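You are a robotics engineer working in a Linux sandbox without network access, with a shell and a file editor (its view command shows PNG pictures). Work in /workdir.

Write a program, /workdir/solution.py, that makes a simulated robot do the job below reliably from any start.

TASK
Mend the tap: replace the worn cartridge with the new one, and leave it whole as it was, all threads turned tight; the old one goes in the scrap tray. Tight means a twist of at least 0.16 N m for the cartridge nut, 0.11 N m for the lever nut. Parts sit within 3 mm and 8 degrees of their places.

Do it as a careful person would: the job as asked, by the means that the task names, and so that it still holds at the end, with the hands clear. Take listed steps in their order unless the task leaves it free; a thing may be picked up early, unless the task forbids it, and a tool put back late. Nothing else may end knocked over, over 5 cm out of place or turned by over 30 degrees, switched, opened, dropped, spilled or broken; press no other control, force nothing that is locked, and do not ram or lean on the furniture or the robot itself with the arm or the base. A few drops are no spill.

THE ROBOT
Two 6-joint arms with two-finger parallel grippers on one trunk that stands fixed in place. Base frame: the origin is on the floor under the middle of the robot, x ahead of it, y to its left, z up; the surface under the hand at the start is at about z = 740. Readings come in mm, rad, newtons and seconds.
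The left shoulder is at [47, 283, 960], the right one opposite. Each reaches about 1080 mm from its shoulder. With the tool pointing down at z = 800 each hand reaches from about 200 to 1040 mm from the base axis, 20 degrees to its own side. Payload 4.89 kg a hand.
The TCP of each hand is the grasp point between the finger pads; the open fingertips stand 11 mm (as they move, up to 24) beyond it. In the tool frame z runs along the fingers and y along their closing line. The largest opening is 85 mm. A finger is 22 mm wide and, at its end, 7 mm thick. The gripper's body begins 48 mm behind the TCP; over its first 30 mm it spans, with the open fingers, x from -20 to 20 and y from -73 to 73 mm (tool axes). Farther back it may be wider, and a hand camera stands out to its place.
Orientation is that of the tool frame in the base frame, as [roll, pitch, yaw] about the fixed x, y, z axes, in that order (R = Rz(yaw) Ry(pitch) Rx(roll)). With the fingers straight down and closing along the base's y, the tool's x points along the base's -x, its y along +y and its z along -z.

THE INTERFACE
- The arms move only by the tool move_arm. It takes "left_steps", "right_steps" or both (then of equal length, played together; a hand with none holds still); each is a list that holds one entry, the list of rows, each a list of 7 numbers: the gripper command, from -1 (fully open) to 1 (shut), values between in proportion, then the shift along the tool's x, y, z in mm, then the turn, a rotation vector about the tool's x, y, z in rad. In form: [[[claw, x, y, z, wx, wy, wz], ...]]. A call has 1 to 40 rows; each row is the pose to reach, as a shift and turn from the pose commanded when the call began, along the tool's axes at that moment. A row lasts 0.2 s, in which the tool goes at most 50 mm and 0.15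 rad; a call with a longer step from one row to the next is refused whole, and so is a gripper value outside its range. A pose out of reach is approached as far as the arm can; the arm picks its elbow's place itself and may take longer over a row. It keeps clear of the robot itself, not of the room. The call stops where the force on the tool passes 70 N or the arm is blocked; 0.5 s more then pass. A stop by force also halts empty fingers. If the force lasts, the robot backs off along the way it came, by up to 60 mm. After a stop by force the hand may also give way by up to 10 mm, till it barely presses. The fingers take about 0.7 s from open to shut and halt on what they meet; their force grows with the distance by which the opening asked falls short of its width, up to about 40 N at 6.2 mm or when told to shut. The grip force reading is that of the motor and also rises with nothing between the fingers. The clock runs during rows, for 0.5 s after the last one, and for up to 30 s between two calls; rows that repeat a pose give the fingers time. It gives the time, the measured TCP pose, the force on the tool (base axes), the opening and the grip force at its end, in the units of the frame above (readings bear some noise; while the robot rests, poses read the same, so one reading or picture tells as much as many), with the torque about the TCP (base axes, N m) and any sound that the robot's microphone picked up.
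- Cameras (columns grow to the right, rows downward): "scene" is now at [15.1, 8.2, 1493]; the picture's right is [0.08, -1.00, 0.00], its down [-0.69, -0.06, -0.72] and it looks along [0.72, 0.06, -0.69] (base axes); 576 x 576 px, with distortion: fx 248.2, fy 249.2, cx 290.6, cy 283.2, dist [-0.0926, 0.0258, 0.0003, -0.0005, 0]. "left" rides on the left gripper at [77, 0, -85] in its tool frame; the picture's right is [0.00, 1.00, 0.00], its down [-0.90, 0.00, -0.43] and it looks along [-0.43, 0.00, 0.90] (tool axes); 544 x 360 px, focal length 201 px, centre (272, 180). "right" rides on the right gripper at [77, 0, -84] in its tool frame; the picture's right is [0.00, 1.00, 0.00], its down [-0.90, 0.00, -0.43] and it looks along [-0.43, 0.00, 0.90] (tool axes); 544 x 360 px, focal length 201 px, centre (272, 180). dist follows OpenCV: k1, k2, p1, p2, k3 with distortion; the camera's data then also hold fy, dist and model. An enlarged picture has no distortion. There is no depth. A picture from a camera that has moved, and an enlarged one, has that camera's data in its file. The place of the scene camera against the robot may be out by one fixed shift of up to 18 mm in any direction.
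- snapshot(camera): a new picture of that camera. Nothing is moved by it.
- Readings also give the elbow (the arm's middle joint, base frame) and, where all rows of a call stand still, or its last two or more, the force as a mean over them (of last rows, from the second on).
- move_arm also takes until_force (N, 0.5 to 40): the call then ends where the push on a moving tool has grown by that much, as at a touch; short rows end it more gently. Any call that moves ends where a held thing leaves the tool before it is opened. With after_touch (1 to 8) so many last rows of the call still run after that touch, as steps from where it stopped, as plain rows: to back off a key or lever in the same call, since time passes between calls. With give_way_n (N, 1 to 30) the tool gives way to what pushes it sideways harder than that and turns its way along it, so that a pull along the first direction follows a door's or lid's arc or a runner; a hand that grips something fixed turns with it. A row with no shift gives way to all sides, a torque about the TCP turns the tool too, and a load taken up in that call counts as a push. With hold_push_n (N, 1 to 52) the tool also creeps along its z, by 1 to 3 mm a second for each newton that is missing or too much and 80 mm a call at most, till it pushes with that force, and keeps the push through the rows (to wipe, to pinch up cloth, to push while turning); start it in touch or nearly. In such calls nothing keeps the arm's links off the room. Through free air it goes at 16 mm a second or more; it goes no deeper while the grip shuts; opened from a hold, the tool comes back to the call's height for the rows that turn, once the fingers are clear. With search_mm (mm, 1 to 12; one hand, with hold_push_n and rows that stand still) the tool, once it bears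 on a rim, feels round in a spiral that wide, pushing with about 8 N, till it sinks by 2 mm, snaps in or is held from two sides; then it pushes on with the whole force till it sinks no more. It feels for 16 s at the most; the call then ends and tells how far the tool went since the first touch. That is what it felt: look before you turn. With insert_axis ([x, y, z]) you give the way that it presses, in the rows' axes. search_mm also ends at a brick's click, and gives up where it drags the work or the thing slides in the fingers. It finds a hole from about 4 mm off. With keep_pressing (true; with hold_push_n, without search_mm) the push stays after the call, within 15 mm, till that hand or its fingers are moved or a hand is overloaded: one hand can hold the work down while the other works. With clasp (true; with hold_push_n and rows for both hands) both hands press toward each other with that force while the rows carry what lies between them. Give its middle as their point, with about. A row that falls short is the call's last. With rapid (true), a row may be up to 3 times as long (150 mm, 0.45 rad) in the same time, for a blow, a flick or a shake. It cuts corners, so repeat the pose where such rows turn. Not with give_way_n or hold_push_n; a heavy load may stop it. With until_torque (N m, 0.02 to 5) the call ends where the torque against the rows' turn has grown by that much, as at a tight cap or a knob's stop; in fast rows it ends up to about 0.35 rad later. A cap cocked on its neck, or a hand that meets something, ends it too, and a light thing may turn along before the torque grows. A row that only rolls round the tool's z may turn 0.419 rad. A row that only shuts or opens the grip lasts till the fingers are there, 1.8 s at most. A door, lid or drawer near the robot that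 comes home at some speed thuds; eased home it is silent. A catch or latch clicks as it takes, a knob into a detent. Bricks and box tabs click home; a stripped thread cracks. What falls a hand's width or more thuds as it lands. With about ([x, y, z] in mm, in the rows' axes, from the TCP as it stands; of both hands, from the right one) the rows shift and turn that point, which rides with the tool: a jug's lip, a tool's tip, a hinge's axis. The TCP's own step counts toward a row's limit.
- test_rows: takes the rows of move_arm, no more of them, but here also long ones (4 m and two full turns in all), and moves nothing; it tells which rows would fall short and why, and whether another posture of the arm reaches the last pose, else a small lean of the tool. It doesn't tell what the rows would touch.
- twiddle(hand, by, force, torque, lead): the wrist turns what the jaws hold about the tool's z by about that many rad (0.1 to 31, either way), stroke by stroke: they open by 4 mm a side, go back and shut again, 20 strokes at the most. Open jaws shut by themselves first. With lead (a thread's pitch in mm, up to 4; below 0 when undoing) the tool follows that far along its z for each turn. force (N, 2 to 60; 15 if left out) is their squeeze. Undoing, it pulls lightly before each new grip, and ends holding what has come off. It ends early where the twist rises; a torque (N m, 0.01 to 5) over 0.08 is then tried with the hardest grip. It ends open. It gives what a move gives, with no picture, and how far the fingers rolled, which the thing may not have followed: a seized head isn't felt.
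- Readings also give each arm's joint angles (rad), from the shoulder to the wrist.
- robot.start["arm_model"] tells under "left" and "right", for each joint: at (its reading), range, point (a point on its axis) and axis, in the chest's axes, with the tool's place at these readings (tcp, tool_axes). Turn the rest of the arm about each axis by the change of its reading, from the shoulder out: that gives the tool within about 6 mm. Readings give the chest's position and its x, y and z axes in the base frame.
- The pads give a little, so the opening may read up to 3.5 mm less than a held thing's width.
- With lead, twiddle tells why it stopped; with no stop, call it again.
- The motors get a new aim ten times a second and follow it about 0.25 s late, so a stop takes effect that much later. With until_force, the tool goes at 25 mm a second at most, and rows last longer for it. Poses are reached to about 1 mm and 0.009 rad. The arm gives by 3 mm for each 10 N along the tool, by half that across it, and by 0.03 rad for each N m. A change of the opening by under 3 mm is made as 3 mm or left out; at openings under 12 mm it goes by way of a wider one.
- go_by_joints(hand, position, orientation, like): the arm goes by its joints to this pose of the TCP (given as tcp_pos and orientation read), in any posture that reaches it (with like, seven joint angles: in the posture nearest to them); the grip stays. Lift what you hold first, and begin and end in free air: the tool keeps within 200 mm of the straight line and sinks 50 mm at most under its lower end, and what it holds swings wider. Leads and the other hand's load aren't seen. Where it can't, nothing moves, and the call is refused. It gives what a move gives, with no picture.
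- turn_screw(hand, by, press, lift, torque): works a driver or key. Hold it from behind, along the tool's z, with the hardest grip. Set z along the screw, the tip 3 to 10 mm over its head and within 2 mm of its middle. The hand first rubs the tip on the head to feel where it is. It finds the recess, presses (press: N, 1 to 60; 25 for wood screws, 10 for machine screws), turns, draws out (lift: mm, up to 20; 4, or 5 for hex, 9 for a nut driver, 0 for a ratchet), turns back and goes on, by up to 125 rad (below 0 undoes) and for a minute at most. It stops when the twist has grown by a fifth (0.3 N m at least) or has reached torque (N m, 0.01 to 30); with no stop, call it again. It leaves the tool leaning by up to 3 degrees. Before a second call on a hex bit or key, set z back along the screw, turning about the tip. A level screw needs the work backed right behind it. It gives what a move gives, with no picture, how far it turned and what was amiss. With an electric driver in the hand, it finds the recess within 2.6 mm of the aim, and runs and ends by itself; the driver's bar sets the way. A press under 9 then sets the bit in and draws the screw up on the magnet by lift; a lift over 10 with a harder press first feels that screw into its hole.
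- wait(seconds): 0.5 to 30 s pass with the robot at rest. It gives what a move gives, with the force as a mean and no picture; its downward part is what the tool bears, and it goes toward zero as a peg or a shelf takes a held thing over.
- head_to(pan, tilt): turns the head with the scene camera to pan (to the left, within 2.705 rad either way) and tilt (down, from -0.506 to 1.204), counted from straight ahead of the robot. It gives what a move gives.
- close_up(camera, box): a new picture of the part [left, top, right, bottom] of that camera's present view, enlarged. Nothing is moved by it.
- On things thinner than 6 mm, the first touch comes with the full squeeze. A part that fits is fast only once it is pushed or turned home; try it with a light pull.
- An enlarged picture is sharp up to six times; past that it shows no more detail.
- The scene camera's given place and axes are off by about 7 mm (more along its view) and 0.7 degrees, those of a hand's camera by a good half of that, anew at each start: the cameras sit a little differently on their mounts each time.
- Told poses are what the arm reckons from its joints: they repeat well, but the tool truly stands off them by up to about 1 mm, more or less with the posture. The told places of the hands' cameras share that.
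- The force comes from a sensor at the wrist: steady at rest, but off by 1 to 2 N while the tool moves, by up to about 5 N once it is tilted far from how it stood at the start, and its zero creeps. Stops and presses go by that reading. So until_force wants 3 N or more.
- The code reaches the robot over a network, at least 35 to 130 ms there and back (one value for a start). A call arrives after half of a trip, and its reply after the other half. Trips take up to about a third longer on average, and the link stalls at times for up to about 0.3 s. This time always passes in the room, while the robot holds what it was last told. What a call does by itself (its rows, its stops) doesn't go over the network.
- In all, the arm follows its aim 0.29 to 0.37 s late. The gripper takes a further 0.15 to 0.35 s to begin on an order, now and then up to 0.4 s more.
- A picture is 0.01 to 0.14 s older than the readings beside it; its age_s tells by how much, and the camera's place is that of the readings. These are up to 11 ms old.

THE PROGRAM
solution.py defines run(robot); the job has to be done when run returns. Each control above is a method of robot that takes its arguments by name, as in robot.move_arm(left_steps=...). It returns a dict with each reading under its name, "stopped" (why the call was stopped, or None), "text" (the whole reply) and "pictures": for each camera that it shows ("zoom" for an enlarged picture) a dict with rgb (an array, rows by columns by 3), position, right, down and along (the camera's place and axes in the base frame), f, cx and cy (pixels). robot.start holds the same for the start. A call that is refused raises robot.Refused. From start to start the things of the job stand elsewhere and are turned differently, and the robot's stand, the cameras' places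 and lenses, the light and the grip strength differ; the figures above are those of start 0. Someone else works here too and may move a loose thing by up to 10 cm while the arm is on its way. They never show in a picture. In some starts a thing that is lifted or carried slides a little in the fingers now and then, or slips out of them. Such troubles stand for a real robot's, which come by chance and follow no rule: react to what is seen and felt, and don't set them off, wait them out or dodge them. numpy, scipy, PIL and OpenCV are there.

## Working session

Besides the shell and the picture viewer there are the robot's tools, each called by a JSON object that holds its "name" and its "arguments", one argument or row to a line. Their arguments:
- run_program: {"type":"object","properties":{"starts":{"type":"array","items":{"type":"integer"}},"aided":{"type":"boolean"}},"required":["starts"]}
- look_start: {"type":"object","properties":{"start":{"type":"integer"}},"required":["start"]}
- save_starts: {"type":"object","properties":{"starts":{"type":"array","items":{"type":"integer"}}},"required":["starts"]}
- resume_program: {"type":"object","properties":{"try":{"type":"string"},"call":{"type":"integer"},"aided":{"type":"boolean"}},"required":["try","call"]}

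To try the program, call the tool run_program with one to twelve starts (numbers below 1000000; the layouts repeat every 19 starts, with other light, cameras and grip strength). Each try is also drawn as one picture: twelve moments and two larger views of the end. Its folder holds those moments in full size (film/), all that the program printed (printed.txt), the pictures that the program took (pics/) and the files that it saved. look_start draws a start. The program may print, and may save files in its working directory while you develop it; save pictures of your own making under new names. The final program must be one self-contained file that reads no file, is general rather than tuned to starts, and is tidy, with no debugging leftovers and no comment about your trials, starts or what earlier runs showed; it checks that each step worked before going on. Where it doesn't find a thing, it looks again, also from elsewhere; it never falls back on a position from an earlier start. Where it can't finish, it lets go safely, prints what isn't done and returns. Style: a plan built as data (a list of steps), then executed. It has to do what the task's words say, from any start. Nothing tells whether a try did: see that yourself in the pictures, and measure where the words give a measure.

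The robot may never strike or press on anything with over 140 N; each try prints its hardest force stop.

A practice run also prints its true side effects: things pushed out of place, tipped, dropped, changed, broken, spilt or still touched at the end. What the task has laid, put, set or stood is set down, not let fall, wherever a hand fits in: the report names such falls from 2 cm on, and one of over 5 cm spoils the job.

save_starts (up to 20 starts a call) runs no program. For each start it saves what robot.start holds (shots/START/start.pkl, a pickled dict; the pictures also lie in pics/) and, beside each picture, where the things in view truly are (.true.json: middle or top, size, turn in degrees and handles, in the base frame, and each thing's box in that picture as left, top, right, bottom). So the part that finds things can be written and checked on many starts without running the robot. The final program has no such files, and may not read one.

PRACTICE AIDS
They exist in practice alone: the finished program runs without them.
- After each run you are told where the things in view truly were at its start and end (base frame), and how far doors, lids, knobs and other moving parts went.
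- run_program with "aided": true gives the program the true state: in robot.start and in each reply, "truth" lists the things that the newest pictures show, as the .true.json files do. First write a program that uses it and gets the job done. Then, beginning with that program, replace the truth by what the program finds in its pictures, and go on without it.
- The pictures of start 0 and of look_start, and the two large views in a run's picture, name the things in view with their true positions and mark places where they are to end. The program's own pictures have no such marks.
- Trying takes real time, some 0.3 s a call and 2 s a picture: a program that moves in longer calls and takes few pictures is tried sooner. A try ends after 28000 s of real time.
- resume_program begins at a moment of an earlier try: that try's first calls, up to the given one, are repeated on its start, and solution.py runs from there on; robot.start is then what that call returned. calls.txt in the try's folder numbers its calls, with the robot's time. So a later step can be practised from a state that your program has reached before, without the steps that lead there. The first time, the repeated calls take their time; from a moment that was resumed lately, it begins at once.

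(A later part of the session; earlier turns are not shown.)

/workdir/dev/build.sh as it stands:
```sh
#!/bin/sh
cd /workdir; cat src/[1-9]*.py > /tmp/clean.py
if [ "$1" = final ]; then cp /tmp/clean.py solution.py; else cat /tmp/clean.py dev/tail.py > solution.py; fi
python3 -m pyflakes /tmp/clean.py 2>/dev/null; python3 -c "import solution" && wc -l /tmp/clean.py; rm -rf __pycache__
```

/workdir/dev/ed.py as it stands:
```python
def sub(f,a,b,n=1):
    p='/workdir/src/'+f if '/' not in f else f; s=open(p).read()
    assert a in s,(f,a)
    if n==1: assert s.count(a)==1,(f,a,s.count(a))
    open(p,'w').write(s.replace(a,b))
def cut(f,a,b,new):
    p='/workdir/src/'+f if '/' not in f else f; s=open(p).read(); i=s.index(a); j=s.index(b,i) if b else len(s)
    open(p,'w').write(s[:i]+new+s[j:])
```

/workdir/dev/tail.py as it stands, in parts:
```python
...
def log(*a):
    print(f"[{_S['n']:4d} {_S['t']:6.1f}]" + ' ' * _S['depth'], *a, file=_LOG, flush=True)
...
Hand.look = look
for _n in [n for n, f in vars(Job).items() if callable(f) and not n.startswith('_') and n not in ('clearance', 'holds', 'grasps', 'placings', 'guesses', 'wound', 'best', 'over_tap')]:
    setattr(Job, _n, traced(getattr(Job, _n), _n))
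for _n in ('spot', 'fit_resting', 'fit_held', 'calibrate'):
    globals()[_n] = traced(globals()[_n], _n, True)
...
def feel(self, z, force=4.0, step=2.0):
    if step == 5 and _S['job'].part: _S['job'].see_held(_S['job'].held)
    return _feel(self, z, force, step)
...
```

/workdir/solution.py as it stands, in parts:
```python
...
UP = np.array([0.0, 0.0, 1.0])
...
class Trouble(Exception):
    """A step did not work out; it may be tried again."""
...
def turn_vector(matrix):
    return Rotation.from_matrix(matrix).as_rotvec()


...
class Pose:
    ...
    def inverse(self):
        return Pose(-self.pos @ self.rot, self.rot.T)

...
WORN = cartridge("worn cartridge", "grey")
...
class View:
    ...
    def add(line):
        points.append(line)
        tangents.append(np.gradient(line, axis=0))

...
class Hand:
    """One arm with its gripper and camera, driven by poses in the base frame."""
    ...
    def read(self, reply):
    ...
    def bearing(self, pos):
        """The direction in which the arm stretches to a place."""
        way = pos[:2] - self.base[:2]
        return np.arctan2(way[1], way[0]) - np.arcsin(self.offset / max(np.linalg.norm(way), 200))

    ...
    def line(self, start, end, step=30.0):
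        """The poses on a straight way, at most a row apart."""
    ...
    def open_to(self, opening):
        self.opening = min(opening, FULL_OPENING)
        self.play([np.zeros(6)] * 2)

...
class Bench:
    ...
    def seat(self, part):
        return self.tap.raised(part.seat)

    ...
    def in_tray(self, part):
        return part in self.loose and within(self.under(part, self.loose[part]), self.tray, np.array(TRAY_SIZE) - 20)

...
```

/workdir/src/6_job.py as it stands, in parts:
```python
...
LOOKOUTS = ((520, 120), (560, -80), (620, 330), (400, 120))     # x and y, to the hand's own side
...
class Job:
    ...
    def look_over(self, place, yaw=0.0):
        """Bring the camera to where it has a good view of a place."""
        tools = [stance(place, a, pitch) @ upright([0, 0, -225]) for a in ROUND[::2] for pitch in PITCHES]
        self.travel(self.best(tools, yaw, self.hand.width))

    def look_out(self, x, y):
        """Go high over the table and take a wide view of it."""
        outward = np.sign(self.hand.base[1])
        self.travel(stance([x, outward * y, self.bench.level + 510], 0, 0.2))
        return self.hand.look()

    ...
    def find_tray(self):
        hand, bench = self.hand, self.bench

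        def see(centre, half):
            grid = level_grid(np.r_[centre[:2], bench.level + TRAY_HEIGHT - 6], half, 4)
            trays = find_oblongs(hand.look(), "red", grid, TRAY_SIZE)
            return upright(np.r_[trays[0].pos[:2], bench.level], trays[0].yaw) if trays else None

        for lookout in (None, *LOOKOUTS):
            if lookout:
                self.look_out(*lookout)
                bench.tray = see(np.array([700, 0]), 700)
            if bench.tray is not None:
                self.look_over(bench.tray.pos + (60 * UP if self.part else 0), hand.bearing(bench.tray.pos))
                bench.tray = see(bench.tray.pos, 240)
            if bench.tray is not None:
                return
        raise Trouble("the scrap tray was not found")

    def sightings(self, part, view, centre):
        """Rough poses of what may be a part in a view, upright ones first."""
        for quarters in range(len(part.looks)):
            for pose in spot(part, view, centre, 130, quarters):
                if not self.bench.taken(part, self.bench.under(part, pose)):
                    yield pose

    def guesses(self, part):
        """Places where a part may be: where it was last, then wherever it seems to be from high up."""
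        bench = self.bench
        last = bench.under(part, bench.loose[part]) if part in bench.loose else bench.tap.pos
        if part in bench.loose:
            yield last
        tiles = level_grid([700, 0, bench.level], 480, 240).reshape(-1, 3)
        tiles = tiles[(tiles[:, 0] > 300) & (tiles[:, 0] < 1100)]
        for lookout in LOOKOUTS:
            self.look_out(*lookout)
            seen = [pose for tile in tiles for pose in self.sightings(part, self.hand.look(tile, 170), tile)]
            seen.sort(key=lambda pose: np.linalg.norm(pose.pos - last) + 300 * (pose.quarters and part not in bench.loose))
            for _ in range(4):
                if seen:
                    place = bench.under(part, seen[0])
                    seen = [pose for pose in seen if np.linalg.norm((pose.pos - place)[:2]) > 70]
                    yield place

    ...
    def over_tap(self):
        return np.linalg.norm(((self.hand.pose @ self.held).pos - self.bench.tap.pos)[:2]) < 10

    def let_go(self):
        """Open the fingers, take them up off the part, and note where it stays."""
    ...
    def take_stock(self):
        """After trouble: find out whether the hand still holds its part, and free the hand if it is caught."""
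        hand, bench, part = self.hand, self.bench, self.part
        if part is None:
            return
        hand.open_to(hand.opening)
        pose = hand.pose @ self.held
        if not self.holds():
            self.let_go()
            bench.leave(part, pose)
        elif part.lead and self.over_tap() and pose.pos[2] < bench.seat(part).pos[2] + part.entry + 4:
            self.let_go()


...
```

```bash
cd /workdir/dev; python3 - <<'E'
from ed import *
sub('6_job.py',''' + 300 * (pose.quarters and part not in bench.loose))''',''')''')
cut('6_job.py','''        for lookout in (None, *LOOKOUTS):''','    def sightings(','''        for lookout in (None, *LOOKOUTS):
            tray = bench.tray
            if lookout:
                self.look_out(*lookout)
                tray = see(np.array([700, 0]), 700)
            if tray is not None:
                self.look_over(tray.pos + (60 * UP if self.part else 0), hand.bearing(tray.pos))
                tray = see(tray.pos, 240)
            if tray is not None:
                bench.tray = tray
                return
        raise Trouble("the scrap tray was not found")

''')
cut('6_job.py','''        elif part.lead and self.over_tap()''','\n\nPLAN','''        elif self.over_tap() and pose.pos[2] < bench.top:
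            hand.feel(hand.pose.pos[2] - pose.pos[2] + bench.seat(part).pos[2])
            self.let_go()
''')
sub('6_job.py','and free the hand if it is caught.','and leave that on the tap if it is still there.')
E
cat > exp_slip.py <<'E'

# ======== injected slips ========
_move = Hand.move; _X = dict(done=set(), rng=None, P=0.3)
def move(self, tool, step=30.0):
    job = _S['job']
    if _X['rng'] is None: _X['rng'] = np.random.default_rng(int(self.robot.start['left_tcp_pos'][0] * 10) + int(self.robot.start['left_tcp_pos'][1] * 1000))
    rng = _X['rng']; part = job.part
    if part is not None and self is job.hand and np.linalg.norm((tool.pos - self.aim.pos)[:2]) > 80:
        key = (part.name, WORN in job.bench.loose and job.bench.in_tray(WORN))
        if key not in _X['done']:
            _X['done'].add(key)
            if rng.random() < _X['P'] * (1.6 if part.height > 50 else 1):
                path = self.line(self.aim, tool, step)[:30]; k = int(rng.integers(0, len(path)))
                ms = [self.aim.inverse() @ p for p in path[:k + 3]]
                rows = [[1 if i < k else 1 - 2 * (job.width + 12) / 85, *np.r_[m.pos, turn_vector(m.rot)].tolist()] for i, m in enumerate(ms + ms[-1:] * 2)]
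                self.read(self.robot.move_arm(left_steps=[rows])); self.aim = self.pose; self.open_to(0)
                log('INJECT', part.name, self.pose.pos)
                raise Trouble('(injected)')
    return _move(self, tool, step)
Hand.move = move
E
sed -i "s/'best', 'over_tap')/'best', 'over_tap', 'roomy', 'tipping', 'pitches', 'sightings', 'open_places', 'fallen_grasps')/; s/for _n in ('spot', 'fit_resting', 'fit_held', 'calibrate')/for _n in ('spot', 'recognise', 'fit_held', 'calibrate')/" tail.py
cd ..; dev/build.sh; cat dev/exp_slip.py >> solution.py; sed -i "s/rng=None, P=0.3/rng=None, P=0.45/" solution.py
```

```text
1401 /tmp/clean.py
```

{"name": "run_program", "arguments": {
  "starts": [102,104,105,106],
  "aided": true
}}

```text
start 102: the program ran to its end; ended at 286 s after 171 calls; force stops 0; side effects: none; picture: runs/025_start102/film.png
truly, at the start (base frame, mm): new cartridge middle [817.0, -22.0, 778.0], turned 78.0 degrees; mixer lever middle [714.0, 150.0, 898.0], turned -90.0 degrees; dome cover middle [750.0, 150.0, 870.0], turned -90.0 degrees; lever nut middle [750.0, 150.0, 916.0], turned -90.0 degrees; scrap top [651.0, -95.0, 744.0], turned -73.0 degrees; scrap tray middle [651.0, -95.0, 754.0], turned -73.0 degrees
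truly, at the end (base frame, mm): new cartridge middle [817.0, -22.0, 778.0], turned 78.0 degrees; mixer lever middle [554.0, 270.0, 751.0], turned -90.0 degrees; cartridge nut middle [750.0, 150.0, 869.0], turned -90.0 degrees; dome cover middle [181.0, -112.0, 60.0], turned 73.0 degrees; lever nut middle [720.0, 340.0, 747.0], turned 44.0 degrees; worn cartridge middle [749.0, 149.0, 880.0], turned -91.0 degrees; scrap top [651.0, -95.0, 744.0], turned -73.0 degrees
pull off the dome cover: (injected)
pull off the dome cover: the fingers did not get round the dome cover
pull off the dome cover: the arm fell short
pull off the dome cover: the arm fell short
pull off the dome cover: the fingers did not get round the dome cover
pull off the dome cover: the arm fell short
take the hand away: the arm fell short
Not done: pull off the dome cover; unscrew the cartridge nut; put the worn cartridge in the scrap tray; push in the new cartridge; screw the cartridge nut tight; press on the dome cover; put on the lever; screw the lever nut tight; check the lever
t 285.9 calls 171

start 104: the program ran to its end; ended at 938 s after 530 calls; force stops 0; side effects: none; picture: runs/025_start104/film.png
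truly, at the start (base frame, mm): new cartridge middle [578.0, -97.0, 778.0], turned -39.0 degrees; mixer lever middle [714.0, 50.0, 898.0], turned -90.0 degrees; dome cover middle [750.0, 50.0, 870.0], turned -90.0 degrees; lever nut middle [750.0, 50.0, 916.0], turned -90.0 degrees; scrap top [760.0, -230.0, 744.0], turned -90.0 degrees
truly, at the end (base frame, mm): new cartridge middle [750.0, 49.0, 880.0], turned 1.0 degrees; mixer lever middle [555.0, 171.0, 751.0], turned -90.0 degrees; cartridge nut middle [750.0, 50.0, 869.0], turned -104.0 degrees; dome cover middle [956.0, 35.0, 756.0], turned -33.0 degrees; lever nut middle [741.0, 240.0, 747.0], turned 45.0 degrees; worn cartridge middle [756.0, -231.0, 782.0], turned -120.0 degrees; scrap top [760.0, -233.0, 744.0], turned -92.0 degrees
lift off the lever: (injected)
pull off the dome cover: (injected)
pull off the dome cover: the arm fell short
pull off the dome cover: the arm fell short
unscrew the cartridge nut: (injected)
put the worn cartridge in the scrap tray: (injected)
screw the cartridge nut tight: (injected)
press on the dome cover: (injected)
press on the dome cover: the arm fell short
press on the dome cover: the arm fell short
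press on the dome cover: the arm fell short
press on the dome cover: the arm fell short
press on the dome cover: the fingers did not get round the dome cover
take the hand away: the arm fell short
Not done: press on the dome cover; put on the lever; screw the lever nut tight; check the lever
t 938.2 calls 530

start 105: the program ran to its end; ended at 1065 s after 635 calls; force stops 3, the hardest at 113 N; side effects: none; picture: runs/025_start105/film.png
truly, at the start (base frame, mm): new cartridge middle [687.0, 73.0, 778.0], turned 106.0 degrees; mixer lever middle [814.0, 150.0, 898.0], turned -90.0 degrees; dome cover middle [850.0, 150.0, 870.0], turned -90.0 degrees; lever nut middle [850.0, 150.0, 916.0], turned -90.0 degrees; scrap top [860.0, -130.0, 744.0], turned -90.0 degrees
truly, at the end (base frame, mm): mixer lever middle [814.0, 154.0, 897.0], turned -96.0 degrees; dome cover middle [850.0, 150.0, 870.0], turned 127.0 degrees; lever nut middle [1098.0, 793.0, 752.0], turned 59.0 degrees; worn cartridge middle [855.0, -129.0, 782.0], turned -120.0 degrees; scrap top [860.0, -130.0, 744.0], turned -90.0 degrees
pull off the dome cover: (injected)
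unscrew the cartridge nut: (injected)
push in the new cartridge: (injected)
push in the new cartridge: the grip on the new cartridge failed
screw the lever nut tight: (injected)
screw the lever nut tight: the hand was stopped on its way
screw the lever nut tight: the hand was stopped on its way
screw the lever nut tight: the hand was stopped on its way
screw the lever nut tight: row 1 steps farther than a row can; nothing moved
screw the lever nut tight: row 1 steps farther than a row can; nothing moved
Not done: screw the lever nut tight; check the lever
t 1064.9 calls 633

start 106: the program ran to its end; ended at 209 s after 149 calls; force stops 2, the hardest at 88 N; side effects: none; picture: runs/025_start106/film.png
truly, at the start (base frame, mm): new cartridge middle [912.0, 0.0, 778.0], turned -59.0 degrees; mixer lever middle [764.0, 150.0, 898.0], turned -90.0 degrees; dome cover middle [800.0, 150.0, 870.0], turned -90.0 degrees; lever nut middle [800.0, 150.0, 916.0], turned -90.0 degrees; scrap top [810.0, -130.0, 744.0], turned -90.0 degrees
truly, at the end (base frame, mm): new cartridge middle [912.0, 0.0, 778.0], turned -59.0 degrees; mixer lever middle [779.0, 121.0, 897.0], turned -38.0 degrees; dome cover middle [800.0, 150.0, 870.0], turned -90.0 degrees; lever nut middle [874.0, 754.0, 752.0], turned 93.0 degrees; scrap top [810.0, -130.0, 744.0], turned -90.0 degrees
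unscrew the lever nut: (injected)
unscrew the lever nut: the hand was stopped on its way
unscrew the lever nut: the hand was stopped on its way
unscrew the lever nut: row 1 steps farther than a row can; nothing moved
unscrew the lever nut: row 1 steps farther than a row can; nothing moved
unscrew the lever nut: row 1 steps farther than a row can; nothing moved
take the hand away: the arm fell short
Not done: unscrew the lever nut; lift off the lever; pull off the dome cover; unscrew the cartridge nut; put the worn cartridge in the scrap tray; push in the new cartridge; screw the cartridge nut tight; press on the dome cover; put on the lever; screw the lever nut tight; check the lever
t 209.2 calls 146
```

```bash
cd /workdir; f() { awk -v a=$2 -v b=$3 '{n=substr($0,2,4)+0} n>=a && n<=b' runs/$1/log.txt | sed -E 's/ +/ /g; s/the commanded pose is now the measured one//' | cut -c1-${4:-210}; }; f 025_start106 93 149 | grep -v "spot.*= \[\]" | head -90
```

```text
[ 93 152.4] . 2 [-1. 0. 0. 0. 0. 0. 0.] -> [789.8, 340.5, 984.8] F [0.4, -0.9, -0.9] T 0.02 w 85.2 q 2.47 
[ 93 152.4] > find lever nut
[ 93 152.4] > look_over [790. 340.42 739.7 ]
[ 93 152.4] > travel P([790. 340.42 964.7 ] y-0.0 t0.0)
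[ 94 157.6] . 22 [-1. 0.01 0.03 19.9 -0.01 0. 2.55] -> [789.5, 340.5, 964.8] F [0.3, -0.8, 0.1] T 0.01 w 85.2 q -0.075 
[ 95 158.7] . 2 [-1. -0.25 -0.04 0.05 0. -0. -0. ] -> [790.6, 340.2, 965.0] F [0.1, -0.2, -0.4] T 0.01 w 85.2 q -0.073 
[ 96 158.7] MOVED lever nut [ 84. 413.58 4.8 ] tilt 90 yaw 93.0 tcp [790.6 340.2 965. ]
[ 96 158.7] < spot lever nut V96 [790. 340.42 739.7 ] = [P([850.27 250.6 739.7 ] y-0.0 t0.0)] TRUE@159 c[874.0, 754.0, 752.0] z[740.0, 764.0] y93.0 tilt90
[ 97 158.7] < spot lever nut V97 [850.27 250.6 739.7 ] = [P([849.27 250.6 739.7 ] y-0.0 t0.0)] TRUE@159 c[874.0, 754.0, 752.0] z[740.0, 764.0] y93.0 tilt90
[ 97 158.7] < spot lever nut V97 [849.27 250.6 739.7 ] = [P([846.27 237.1 751.7 ] y90.0 t90.0)] TRUE@159 c[874.0, 754.0, 752.0] z[740.0, 764.0] y93.0 tilt90
[ 97 158.7] < spot lever nut V97 [849.27 250.6 739.7 ] = [P([846.27 244.6 754.7 ] y-0.0 t0.0)] TRUE@159 c[874.0, 754.0, 752.0] z[740.0, 764.0] y93.0 tilt90
[ 97 158.7] < recognise lever nut V97 P([849.27 250.6 739.7 ] y-0.0 t0.0) = [P([848.83 242.54 751.7 ] y115.4 t90.0),0.11] TRUE@159 c[874.0, 754.0, 752.0] z[740.0, 764.0] y93.0 tilt90
[ 97 158.7] < spot lever nut V96 [790. 340.42 739.7 ] = [P([845.25 238.67 751.7 ] y90.0 t90.0),P([812.75 232.17 751.7 ] y90.0 t90.0),P([777. 238.67 751.7 ] y90.0 t90.0)] TRUE@159 c[874.0, 754.0, 752.0] z[740.0,
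[ 98 158.7] < spot lever nut V98 [845.25 246.17 739.7 ] = [P([846.25 250.17 739.7 ] y-0.0 t0.0)] TRUE@159 c[874.0, 754.0, 752.0] z[740.0, 764.0] y93.0 tilt90
[ 98 158.7] < spot lever nut V98 [846.25 250.17 739.7 ] = [P([839.25 252.67 751.7 ] y-90.0 t90.0)] TRUE@159 c[874.0, 754.0, 752.0] z[740.0, 764.0] y93.0 tilt90
[ 98 158.7] < spot lever nut V98 [846.25 250.17 739.7 ] = [P([847.25 245.17 754.7 ] y-0.0 t0.0)] TRUE@159 c[874.0, 754.0, 752.0] z[740.0, 764.0] y93.0 tilt90
[ 98 158.7] < recognise lever nut V98 P([846.25 250.17 739.7 ] y-0.0 t0.0) = [P([851.62 244.43 751.7 ] y126.0 t90.0),0.08] TRUE@159 c[874.0, 754.0, 752.0] z[740.0, 764.0] y93.0 tilt90
[ 99 158.7] < spot lever nut V99 [812.75 239.67 755.7 ] = [P([830.75 254.67 755.7 ] y-0.0 t0.0),P([798.75 254.67 755.7 ] y-0.0 t0.0)] TRUE@159 c[874.0, 754.0, 752.0] z[740.0, 764.0] y93.0 tilt90
[ 99 158.7] < spot lever nut V99 [830.75 254.67 755.7 ] = [P([828.75 257.17 767.7 ] y-90.0 t90.0)] TRUE@159 c[874.0, 754.0, 752.0] z[740.0, 764.0] y93.0 tilt90
[ 99 158.7] < spot lever nut V99 [830.75 254.67 755.7 ] = [P([833.75 249.67 770.7 ] y-0.0 t0.0)] TRUE@159 c[874.0, 754.0, 752.0] z[740.0, 764.0] y93.0 tilt90
[ 99 158.7] < recognise lever nut V99 P([830.75 254.67 755.7 ] y-0.0 t0.0) = [P([839.93 248.61 767.7 ] y119.3 t90.0),0.10] TRUE@159 c[874.0, 754.0, 752.0] z[740.0, 764.0] y93.0 tilt90
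[ 100 158.7] < spot lever nut V100 [777. 246.17 739.7 ] = [P([795. 249.17 739.7 ] y-0.0 t0.0),P([765. 248.17 739.7 ] y-0.0 t0.0)] TRUE@159 c[874.0, 754.0, 752.0] z[740.0, 764.0] y93.0 tilt90
[ 100 158.7] < spot lever nut V100 [795. 249.17 739.7 ] = [P([805. 236.67 751.7 ] y90.0 t90.0),P([769.5 233.17 751.7 ] y-0.0 t90.0)] TRUE@159 c[874.0, 754.0, 752.0] z[740.0, 764.0] y93.0 tilt90
[ 100 158.7] < spot lever nut V100 [795. 249.17 739.7 ] = [P([805. 243.17 754.7 ] y-0.0 t0.0)] TRUE@159 c[874.0, 754.0, 752.0] z[740.0, 764.0] y93.0 tilt90
[ 100 158.7] < recognise lever nut V100 P([795. 249.17 739.7 ] y-0.0 t0.0) = [P([812.1 242.28 754.7 ] y-0.0 t0.0),0.11] TRUE@159 c[874.0, 754.0, 752.0] z[740.0, 764.0] y93.0 tilt90
[ 100 158.7] < spot lever nut V96 [790. 340.42 739.7 ] = [P([847.9 244.69 754.7 ] y-0.0 t0.0),P([813.63 243.51 754.7 ] y-0.0 t0.0)] TRUE@159 c[874.0, 754.0, 752.0] z[740.0, 764.0] y93.0 tilt90
[ 101 158.7] < spot lever nut V101 [847.9 244.69 739.7 ] = [P([843.9 249.69 739.7 ] y-0.0 t0.0)] TRUE@159 c[874.0, 754.0, 752.0] z[740.0, 764.0] y93.0 tilt90
[ 101 158.7] < spot lever nut V101 [843.9 249.69 739.7 ] = [P([847.9 253.19 751.7 ] y-90.0 t90.0)] TRUE@159 c[874.0, 754.0, 752.0] z[740.0, 764.0] y93.0 tilt90
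[ 101 158.7] < spot lever nut V101 [843.9 249.69 739.7 ] = [P([840.9 244.69 754.7 ] y-0.0 t0.0)] TRUE@159 c[874.0, 754.0, 752.0] z[740.0, 764.0] y93.0 tilt90
[ 101 158.7] < recognise lever nut V101 P([843.9 249.69 739.7 ] y-0.0 t0.0) = [P([850.59 243.97 751.7 ] y123.5 t90.0),0.13] TRUE@159 c[874.0, 754.0, 752.0] z[740.0, 764.0] y93.0 tilt90
[ 102 158.7] < spot lever nut V102 [813.63 243.51 739.7 ] = [P([831.63 237.01 751.7 ] y90.0 t90.0),P([801.63 234.01 751.7 ] y90.0 t90.0)] TRUE@159 c[874.0, 754.0, 752.0] z[740.0, 764.0] y93.0 tilt90
[ 102 158.7] < spot lever nut V102 [813.63 243.51 739.7 ] = [P([831.63 244.51 754.7 ] y-0.0 t0.0),P([801.63 245.51 754.7 ] y-0.0 t0.0)] TRUE@159 c[874.0, 754.0, 752.0] z[740.0, 764.0] y93.0 tilt90
[ 102 158.7] < recognise lever nut V102 P([813.63 243.51 739.7 ] y-0.0 t0.0) = [P([842.03 242.51 751.7 ] y115.6 t90.0),0.10] TRUE@159 c[874.0, 754.0, 752.0] z[740.0, 764.0] y93.0 tilt90
[ 102 158.7] > look_out 520 120
[ 102 158.7] > travel P([ 520. 120. 1249.7] y-0.0 t11.5)
[ 103 165.9] . 17 [ -1. 270.66 -220.16 -284.62 0. -0.2 -0. ] -> [519.3, 120.2, 1249.2] F [0.6, -1.0, -0.9] T 0.04 w 85.2 q 0.361 
[ 104 167.0] . 2 [-1. -0.39 -0.1 -0.18 0. 0. 0. ] -> [519.4, 120.4, 1249.2] F [0.6, -1.0, -0.9] T 0.03 w 85.2 q 0.361 
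[ 105 167.0] < look_out = V105 
[ 106 167.0] < spot lever nut V106 [ 460. -480. 739.7] = [P([ 536.82 -547.36 739.7 ] y-0.0 t0.0),P([ 562.82 -563.91 739.7 ] y-0.0 t0.0)] TRUE@167 c[874.0, 754.0, 752.0] z[740.0, 764.0] y93.0 tilt90
[ 106 167.0] < spot lever nut V106 [ 460. -480. 739.7] = [P([ 531.5 -540.75 751.7 ] y-90.0 t90.0)] TRUE@167 c[874.0, 754.0, 752.0] z[740.0, 764.0] y93.0 tilt90
[ 106 167.0] < spot lever nut V106 [ 460. -480. 739.7] = [P([ 536.82 -547.36 754.7 ] y-0.0 t0.0)] TRUE@167 c[874.0, 754.0, 752.0] z[740.0, 764.0] y93.0 tilt90
[ 107 167.0] < spot lever nut V107 [ 700. -480. 739.7] = [P([ 780.36 -541.45 739.7 ] y-0.0 t0.0),P([ 812.27 -541.45 739.7 ] y-0.0 t0.0),P([ 749.64 -542.64 739.7 ] y-0.0 t0.0)] TRUE@167 c[874.0, 754.0, 752.0] z[
[ 107 167.0] < spot lever nut V107 [ 700. -480. 739.7] = [P([ 787.75 -549.25 751.7 ] y90.0 t90.0),P([ 748.01 -550.19 751.7 ] y15.0 t90.0),P([ 820.25 -549.25 751.7 ] y90.0 t90.0)] TRUE@167 c[874.0, 754.0, 752.0]
[ 107 167.0] < spot lever nut V107 [ 700. -480. 739.7] = [P([ 780.36 -541.45 754.7 ] y-0.0 t0.0),P([ 813.45 -541.45 754.7 ] y-0.0 t0.0),P([ 749.64 -542.64 754.7 ] y-0.0 t0.0)] TRUE@167 c[874.0, 754.0, 752.0] z[
[ 108 167.0] < spot lever nut V108 [ 940. -480. 739.7] = [P([1048.73 -535.55 739.7 ] y-0.0 t0.0),P([ 812.36 -540.27 739.7 ] y-0.0 t0.0),P([1068.82 -559.18 739.7 ] y-0.0 t0.0)] TRUE@167 c[874.0, 754.0, 752.0] z[
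[ 108 167.0] < spot lever nut V108 [ 940. -480. 739.7] = [P([1070. -542.75 751.7 ] y90.0 t90.0),P([ 810. -549.25 751.7 ] y90.0 t90.0),P([1037.5 -542.75 751.7 ] y90.0 t90.0)] TRUE@167 c[874.0, 754.0, 752.0] z[74
[ 108 167.0] < spot lever nut V108 [ 940. -480. 739.7] = [P([1052.27 -535.55 754.7 ] y-0.0 t0.0),P([ 812.36 -541.45 754.7 ] y-0.0 t0.0),P([1068.82 -561.55 754.7 ] y-0.0 t0.0)] TRUE@167 c[874.0, 754.0, 752.0] z[
[ 110 167.0] < spot lever nut V110 [ 700. -240. 739.7] = [P([ 771.5 -102.5 751.7] y-90.0 t90.0),P([ 775.75 -158.75 751.7 ] y180.0 t90.0)] TRUE@167 c[874.0, 754.0, 752.0] z[740.0, 764.0] y93.0 tilt90
[ 111 167.0] < spot lever nut V111 [ 940. -240. 739.7] = [P([1057. -197.45 739.7 ] y-0.0 t0.0),P([1068.82 -225.82 739.7 ] y-0.0 t0.0)] TRUE@167 c[874.0, 754.0, 752.0] z[740.0, 764.0] y93.0 tilt90
[ 111 167.0] < spot lever nut V111 [ 940. -240. 739.7] = [P([1065.44 -204.99 751.7 ] y105.0 t90.0)] TRUE@167 c[874.0, 754.0, 752.0] z[740.0, 764.0] y93.0 tilt90
[ 111 167.0] < spot lever nut V111 [ 940. -240. 739.7] = [P([1057. -197.45 754.7 ] y-0.0 t0.0)] TRUE@167 c[874.0, 754.0, 752.0] z[740.0, 764.0] y93.0 tilt90
[ 113 167.0] < spot lever nut V113 [700. 0. 739.7] = [P([725. 104. 751.7] y-0.0 t90.0),P([797.5 -62.75 751.7 ] y90.0 t90.0),P([771.5 -98.5 751.7] y90.0 t90.0)] TRUE@167 c[874.0, 754.0, 752.0] z[740.0, 764.0] y9
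[ 113 167.0] < spot lever nut V113 [700. 0. 739.7] = [P([798.09 -56.73 754.7 ] y-0.0 t0.0),P([727.18 114.64 754.7 ] y-0.0 t0.0),P([729.55 80.36 754.7 ] y-0.0 t0.0)] TRUE@167 c[874.0, 754.0, 752.0] z[740.0, 764.
[ 114 167.0] < spot lever nut V114 [940. 0. 739.7] = [P([810. -62.75 751.7 ] y90.0 t90.0),P([831.75 -65. 751.7 ] y-0.0 t90.0)] TRUE@167 c[874.0, 754.0, 752.0] z[740.0, 764.0] y93.0 tilt90
[ 114 167.0] < spot lever nut V114 [940. 0. 739.7] = [P([815.91 -56.73 754.7 ] y-0.0 t0.0)] TRUE@167 c[874.0, 754.0, 752.0] z[740.0, 764.0] y93.0 tilt90
[ 116 167.0] < spot lever nut V116 [700. 240. 739.7] = [P([721.75 191.25 751.7 ] y-0.0 t90.0),P([718.5 116.5 751.7] y-0.0 t90.0),P([736.75 223.75 751.7 ] y180.0 t90.0)] TRUE@167 c[874.0, 754.0, 752.0] z[740.0, 
[ 116 167.0] < spot lever nut V116 [700. 240. 739.7] = [P([724.82 113.55 754.7 ] y-0.0 t0.0),P([724.82 193.91 754.7 ] y-0.0 t0.0),P([724.82 224.64 754.7 ] y-0.0 t0.0)] TRUE@167 c[874.0, 754.0, 752.0] z[740.0, 7
[ 120 167.0] < spot lever nut V120 [940. 480. 739.7] = [P([1068.82 442.18 739.7 ] y-0.0 t0.0),P([1051.09 417.36 739.7 ] y-0.0 t0.0)] TRUE@167 c[874.0, 754.0, 752.0] z[740.0, 764.0] y93.0 tilt90
[ 120 167.0] < spot lever nut V120 [940. 480. 739.7] = [P([1044.5 415. 751.7] y120.0 t90.0),P([1073.75 424.75 751.7 ] y120.0 t90.0),P([992. 430.75 751.7 ] y30.0 t90.0)] TRUE@167 c[874.0, 754.0, 752.0] z[740.0, 
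[ 120 167.0] < spot lever nut V120 [940. 480. 739.7] = [P([1045.18 425.64 754.7 ] y-0.0 t0.0),P([1068.82 444.55 754.7 ] y-0.0 t0.0),P([993.18 439.82 754.7 ] y-0.0 t0.0)] TRUE@167 c[874.0, 754.0, 752.0] z[740.0,
[ 120 167.0] > look_over [729.25 223.75 755.7 ]
[ 120 167.0] > travel P([729.25 223.75 980.7 ] y-0.0 t0.0)
[ 121 177.2] . 13 [ -1. -152.01 103.26 305.11 -0. 0.2 0. ] -> [730.5, 223.4, 980.6] F [-0.4, -1.0, 0.0] T 0.02 w 85.2 q 0.087 
[ 122 178.4] . 2 [-1. 0.63 0.17 -0.05 -0. -0. -0. ] -> [729.4, 223.7, 980.6] F [-0.2, -0.6, 0.0] T 0.02 w 85.2 q 0.087 
[ 123 178.4] < spot lever nut V123 [729.25 223.75 755.7 ] = [P([810. 168.5 767.7] y60.0 t90.0),P([812.55 127.45 767.7 ] y135.0 t90.0),P([779.2 159.95 767.7 ] y45.0 t90.0)] TRUE@178 c[874.0, 754.0, 752.0] z[740.
[ 124 178.4] < spot lever nut V124 [813.75 175. 755.7 ] = [P([805.51 179.94 767.7 ] y-15.0 t90.0)] TRUE@178 c[874.0, 754.0, 752.0] z[740.0, 764.0] y93.0 tilt90
[ 124 178.4] < spot lever nut V124 [813.75 175. 755.7 ] = [P([816.75 179. 770.7 ] y-0.0 t0.0),P([795.75 157. 770.7 ] y-0.0 t0.0)] TRUE@178 c[874.0, 754.0, 752.0] z[740.0, 764.0] y93.0 tilt90
[ 124 178.4] < recognise lever nut V124 P([813.75 175. 755.7 ] y60.0 t0.0) = [P([804.22 176.36 767.7 ] y73.1 t90.0),0.18] TRUE@178 c[874.0, 754.0, 752.0] z[740.0, 764.0] y93.0 tilt90
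[ 125 178.4] < spot lever nut V125 [807.25 132.75 755.7 ] = [P([811.75 152.5 767.7 ] y-150.0 t90.0)] TRUE@178 c[874.0, 754.0, 752.0] z[740.0, 764.0] y93.0 tilt90
[ 125 178.4] < spot lever nut V125 [807.25 132.75 755.7 ] = [P([806.25 134.75 770.7 ] y-0.0 t0.0)] TRUE@178 c[874.0, 754.0, 752.0] z[740.0, 764.0] y93.0 tilt90
[ 125 178.4] < recognise lever nut V125 P([807.25 132.75 755.7 ] y135.0 t0.0) = [P([806.09 140.21 770.7 ] y-0.0 t0.0),0.44] TRUE@178 c[874.0, 754.0, 752.0] z[740.0, 764.0] y93.0 tilt90
[ 125 178.4] > stand_up lever nut
[ 126 181.6] . 2 [0.06 0. 0. 0. 0. 0. 0. ] -> [729.5, 223.6, 981.1] F [0.0, -0.5, -0.1] T 0.02 w 40.0 q 0.087 
[ 126 181.6] > travel P([806.09 140.21 820.6 ] y-15.0 t0.0)
[ 127 184.1] . 8 [ 0.06 -76.91 -83.25 160.12 -0. 0. 0.26] -> [770.6, 182.3, 893.9] F [-0.7, 4.9, 0.8] T 0.0 w 39.3 q -0.044 stopped in row 7 (left hand): the force on the tool passed its limit at 85 N (the read
[ 127 184.1] ! TROUBLE travel the hand was stopped on its way
[ 127 184.1] ! TROUBLE stand_up the hand was stopped on its way
[ 127 184.1] ! TROUBLE pick_up the hand was stopped on its way
[ 127 184.1] ! TROUBLE take_off the hand was stopped on its way
[ 127 184.1] ! TROUBLE remove the hand was stopped on its way
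[ 127 184.1] > take_stock 
[ 127 184.1] > remove lever nut
[ 127 184.1] > take_off lever nut
[ 127 184.1] > pick_up lever nut
[ 128 186.5] . 2 [-1. 0. 0. 0. 0. 0. 0.] -> [769.9, 184.7, 891.6] F [-3.1, 7.5, -2.9] T -0.17 w 83.6 q -0.049 
[ 128 186.5] > find lever nut
[ 128 186.5] > look_over [806.09 140.21 755.7 ]
[ 128 186.5] > travel P([806.09 140.21 980.7 ] y-0.0 t0.0)
[ 129 188.3] . 5 [ -1. -41.72 -36.09 -86.73 -0.01 -0.01 -0.18] -> [804.4, 140.9, 980.8] F [-0.3, -0.9, -0.6] T 0.01 w 84.8 q 0.194 
[ 130 189.4] . 2 [-1. -0.84 -0.35 0.05 0. -0. 0. ] -> [805.3, 140.7, 980.8] F [-0.6, -1.6, -0.6] T 0.01 w 84.8 q 0.194 
```

View /workdir/runs/025_start106/film.png

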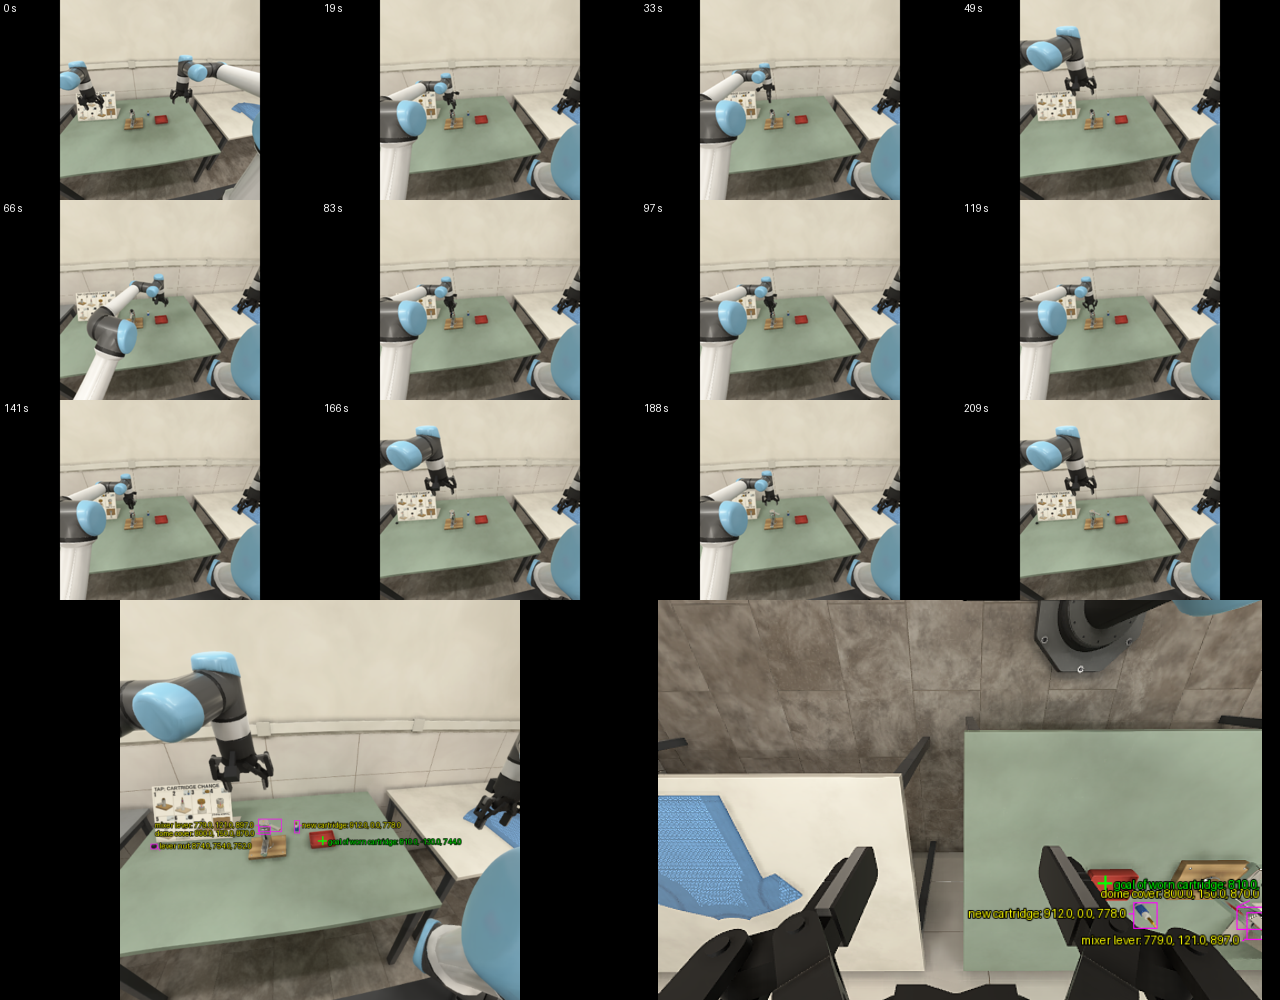

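```bash
cd /workdir; cat > dev/l.sh <<'E'
#!/bin/sh
# l.sh run from to [width]: compact log
awk -v a=$2 -v b=$3 '{n=substr($0,2,4)+0} n>=a && n<=b' /workdir/runs/$1/log.txt | grep -v '< spot\|> look_over\|> look_out\|< look_out\|> take_off\|TROUBLE \(pick_up\|take_off\|remove\|fit\|bring\|stand_up\|set_down\|lay_aside\|find\|scrap\|look_over\) ' | sed -E 's/ +/ /g; s/the commanded pose is now the measured one//; s/^\[ ?([0-9]+) [0-9.]+\]/\1/; s/\. ([0-9]+) \[[^]]*\]/.\1/; s/TRUE@[0-9]+//; s/ T -?[0-9.]+ / /; s/stopped in row [0-9]+ .left hand.://' | cut -c1-${4:-170}
E
chmod +x dev/l.sh; grep -n INJECT runs/025_start10[245]/log.txt | cut -c1-120; dev/l.sh 025_start102 128 171
```

```text
runs/025_start102/log.txt:194:[ 121  207.2]     INJECT dome cover [673.2 107.2 959.8]
runs/025_start104/log.txt:162:[ 106  184.8]     INJECT lever [590.4 169.3 956.5]
runs/025_start104/log.txt:242:[ 141  245.0]     INJECT dome cover [644.   27.9 953.4]
runs/025_start104/log.txt:473:[ 250  463.9]     INJECT cartridge nut [712.9 126.2 952.1]
runs/025_start104/log.txt:556:[ 284  525.3]     INJECT worn cartridge [ 702.2 -198.5 1015.4]
runs/025_start104/log.txt:787:[ 395  682.4]    INJECT cartridge nut [679.  199.5 941.6]
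runs/025_start104/log.txt:955:[ 488  870.2]    INJECT dome cover [679.7  35.  957. ]
runs/025_start105/log.txt:194:[ 121  210.4]     INJECT dome cover [628.3 149.9 944.7]
runs/025_start105/log.txt:382:[ 217  393.5]     INJECT cartridge nut [717.9   2.4 942.8]
runs/025_start105/log.txt:602:[ 323  573.1]    INJECT new cartridge [851.  150.8 953.6]
runs/025_start105/log.txt:1063:[ 559  983.5]    INJECT lever nut [847.9 177.5 955.8]
128 MOVED dome cover [-492.09 -219.6 -693.6 ] tilt 0 yaw 73.0 tcp [673. 107.3 964.9]
129 < recognise dome cover V129 P([755.54 156.6 755.6 ] y-0.0 t0.0) = [P([751.58 146.73 780.1 ] y107.9 t90.0),0.45]  c[181.0, -112.0, 60.0] z[46.0, 74.0] y73.0 tilt0
129 > stand_up dome cover
130 .2 -> [672.9, 107.4, 964.7] F [0.7, -0.4, -0.5] w 65.2 q 0.272 
130 > travel P([747.29 160.05 859.1 ] y-72.1 t0.0)
131 .12 -> [747.8, 160.9, 860.8] F [-3.9, 4.3, 5.3] w 70.0 q -1.094 
132 .2 -> [747.8, 160.9, 860.8] F [-3.5, 4.9, 7.7] w 70.0 q -1.089 
132 > reach_round dome cover P([747.29 160.05 795.1 ] y-72.1 t0.0)
133 .18 {'until_force': 6} -> [748.3, 161.1, 860.7] F [-1.2, 3.7, 0.9] w 70.0 q -1.093  the force on the tool changed by as much as was asked; the commanded pose now lies
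134 .4 -> [747.4, 158.6, 888.4] F [0.2, -0.2, -0.3] w 65.5 q -1.077 
134 ! TROUBLE reach_round the fingers did not get round the dome cover
134 > take_stock 
134 > remove dome cover
134 > pick_up dome cover
135 .2 -> [747.5, 158.6, 888.3] F [-0.1, -0.4, -0.4] w 85.1 q -1.077 
135 > find dome cover
135 > travel P([747.29 160.05 980.6 ] y-0.0 t0.0)
136 .12 -> [747.6, 157.1, 980.1] F [0.1, -0.5, 0.0] w 85.1 q 0.195 
137 .2 -> [747.6, 158.2, 980.1] F [0.9, -0.5, -0.5] w 85.1 q 0.19 
139 < recognise dome cover V139 P([734.92 148.14 755.6 ] y-0.0 t0.0) = [P([721.17 160.54 780.1 ] y-91.2 t90.0),0.59]  c[181.0, -112.0, 60.0] z[46.0, 74.0] y73.0 tilt0
139 > stand_up dome cover
140 .2 -> [747.6, 158.1, 980.2] F [1.1, -0.3, -0.3] w 65.2 q 0.19 
140 > travel P([720.88 146.54 859.1 ] y-91.2 t0.0)
141 .14 -> [736.4, 153.6, 882.4] F [33.9, 19.3, 38.1] w 73.6 q -1.375 
142 .2 -> [736.7, 153.5, 882.0] F [35.2, 18.6, 37.6] w 74.0 q -1.375 
142 ! TROUBLE travel the arm fell short
142 > take_stock 
142 > remove dome cover
142 > pick_up dome cover
143 .2 -> [729.0, 152.8, 880.1] F [11.5, 18.8, 38.3] w 84.4 q -1.375 
143 > find dome cover
143 > travel P([720.88 146.54 980.6 ] y-0.0 t0.0)
144 .14 -> [711.5, 139.0, 959.0] F [0.8, -0.8, -0.7] w 84.8 q 0.19 
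145 .2 -> [711.5, 139.0, 958.9] F [0.9, -0.7, -0.7] w 84.8 q 0.19 
145 ! TROUBLE travel the arm fell short
145 > take_stock 
145 > remove dome cover
145 > pick_up dome cover
146 .2 -> [711.5, 139.1, 958.9] F [0.9, -0.7, -0.6] w 84.8 q 0.19 
146 > find dome cover
146 > travel P([720.88 146.54 980.6 ] y-0.0 t0.0)
147 .2 -> [720.4, 146.4, 980.7] F [0.2, -0.1, 0.1] w 84.8 q 0.202 
148 .2 -> [720.2, 146.4, 980.6] F [0.0, -0.3, 0.1] w 84.8 q 0.202 
150 < recognise dome cover V150 P([652.15 146.27 739.6 ] y-0.0 t0.0) = [P([645.36 135.48 764.1 ] y88.2 t90.0),0.63]  c[181.0, -112.0, 60.0] z[46.0, 74.0] y73.0 tilt0
150 > stand_up dome cover
151 .2 -> [720.2, 146.4, 980.7] F [0.1, -0.1, 0.1] w 64.8 q 0.202 
151 > travel P([645.79 149.48 843.1 ] y-91.8 t0.0)
152 .14 -> [647.0, 149.8, 844.9] F [3.7, -0.4, 4.3] w 65.5 q -1.379 
153 .2 -> [646.7, 149.7, 844.6] F [5.4, 1.6, 6.3] w 65.5 q -1.374 
153 > reach_round dome cover P([645.79 149.48 779.1 ] y-91.8 t0.0)
154 .18 {'until_force': 6} -> [646.5, 149.7, 844.7] F [2.0, -1.3, 1.2] w 65.2 q -1.375  the force on the tool changed by as much as was asked; the commanded pose now lies
155 .4 -> [646.1, 149.3, 872.6] F [0.5, -1.1, -1.0] w 64.8 q -1.377 
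155 ! TROUBLE reach_round the fingers did not get round the dome cover
155 > take_stock 
155 > remove dome cover
155 > pick_up dome cover
156 .2 -> [646.0, 149.2, 872.6] F [0.6, -0.8, -1.0] w 84.8 q -1.377 
156 > find dome cover
156 > travel P([645.79 149.48 964.6 ] y-0.0 t0.0)
157 .14 -> [646.3, 148.7, 964.3] F [1.0, -0.1, -0.8] w 84.8 q 0.22 
158 .2 -> [646.2, 148.6, 964.3] F [1.0, 0.1, -0.7] w 84.8 q 0.22 
160 < recognise dome cover V160 P([762.61 146.93 755.6 ] y-0.0 t0.0) = [P([761.01 146.58 755.6 ] y-0.0 t0.0),0.35]  c[181.0, -112.0, 60.0] z[46.0, 74.0] y73.0 tilt0
161 < recognise dome cover V161 P([743.16 178.39 755.6 ] y-0.0 t0.0) = [P([739.43 139.4 780.1 ] y97.3 t90.0),0.45]  c[181.0, -112.0, 60.0] z[46.0, 74.0] y73.0 tilt0
161 > stand_up dome cover
162 .2 -> [646.1, 148.6, 964.3] F [0.8, -0.5, -1.0] w 64.8 q 0.229 
162 > travel P([737.65 153.28 859.1 ] y-82.7 t0.0)
163 .13 -> [738.0, 167.1, 861.5] F [-7.7, 36.1, 7.5] w 69.7 q -1.25 
164 .2 -> [738.0, 167.1, 861.5] F [-7.8, 36.0, 7.5] w 69.7 q -1.25 
164 ! TROUBLE travel the arm fell short
164 > take_stock 
164 > withdraw 
165 .2 -> [737.0, 166.9, 870.9] F [-9.2, -0.1, 15.7] w 79.9 q -1.264 
165 > travel P([ 520. 120. 1249.6] y-0.0 t11.5)
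166 .16 -> [522.6, 110.0, 1249.2] F [0.1, -0.2, -0.6] w 85.1 q 0.354 
167 .2 -> [522.5, 110.0, 1249.2] F [0.0, 0.0, -0.6] w 85.1 q 0.353 
167 ! TROUBLE travel the arm fell short
167 ! TROUBLE look_out the arm fell short
167 ! TROUBLE withdraw the arm fell short
167 > take_stock 
167 > withdraw 
168 .2 -> [522.5, 110.0, 1249.2] F [0.3, 0.0, -0.8] w 85.1 q 0.353 
168 > travel P([ 520. 120. 1249.6] y-0.0 t11.5)
169 .2 -> [520.4, 119.8, 1249.4] F [0.7, -0.4, -0.3] w 85.1 q 0.356 
170 .2 -> [520.3, 119.9, 1249.5] F [0.6, -0.3, -0.4] w 85.1 q 0.356 
```

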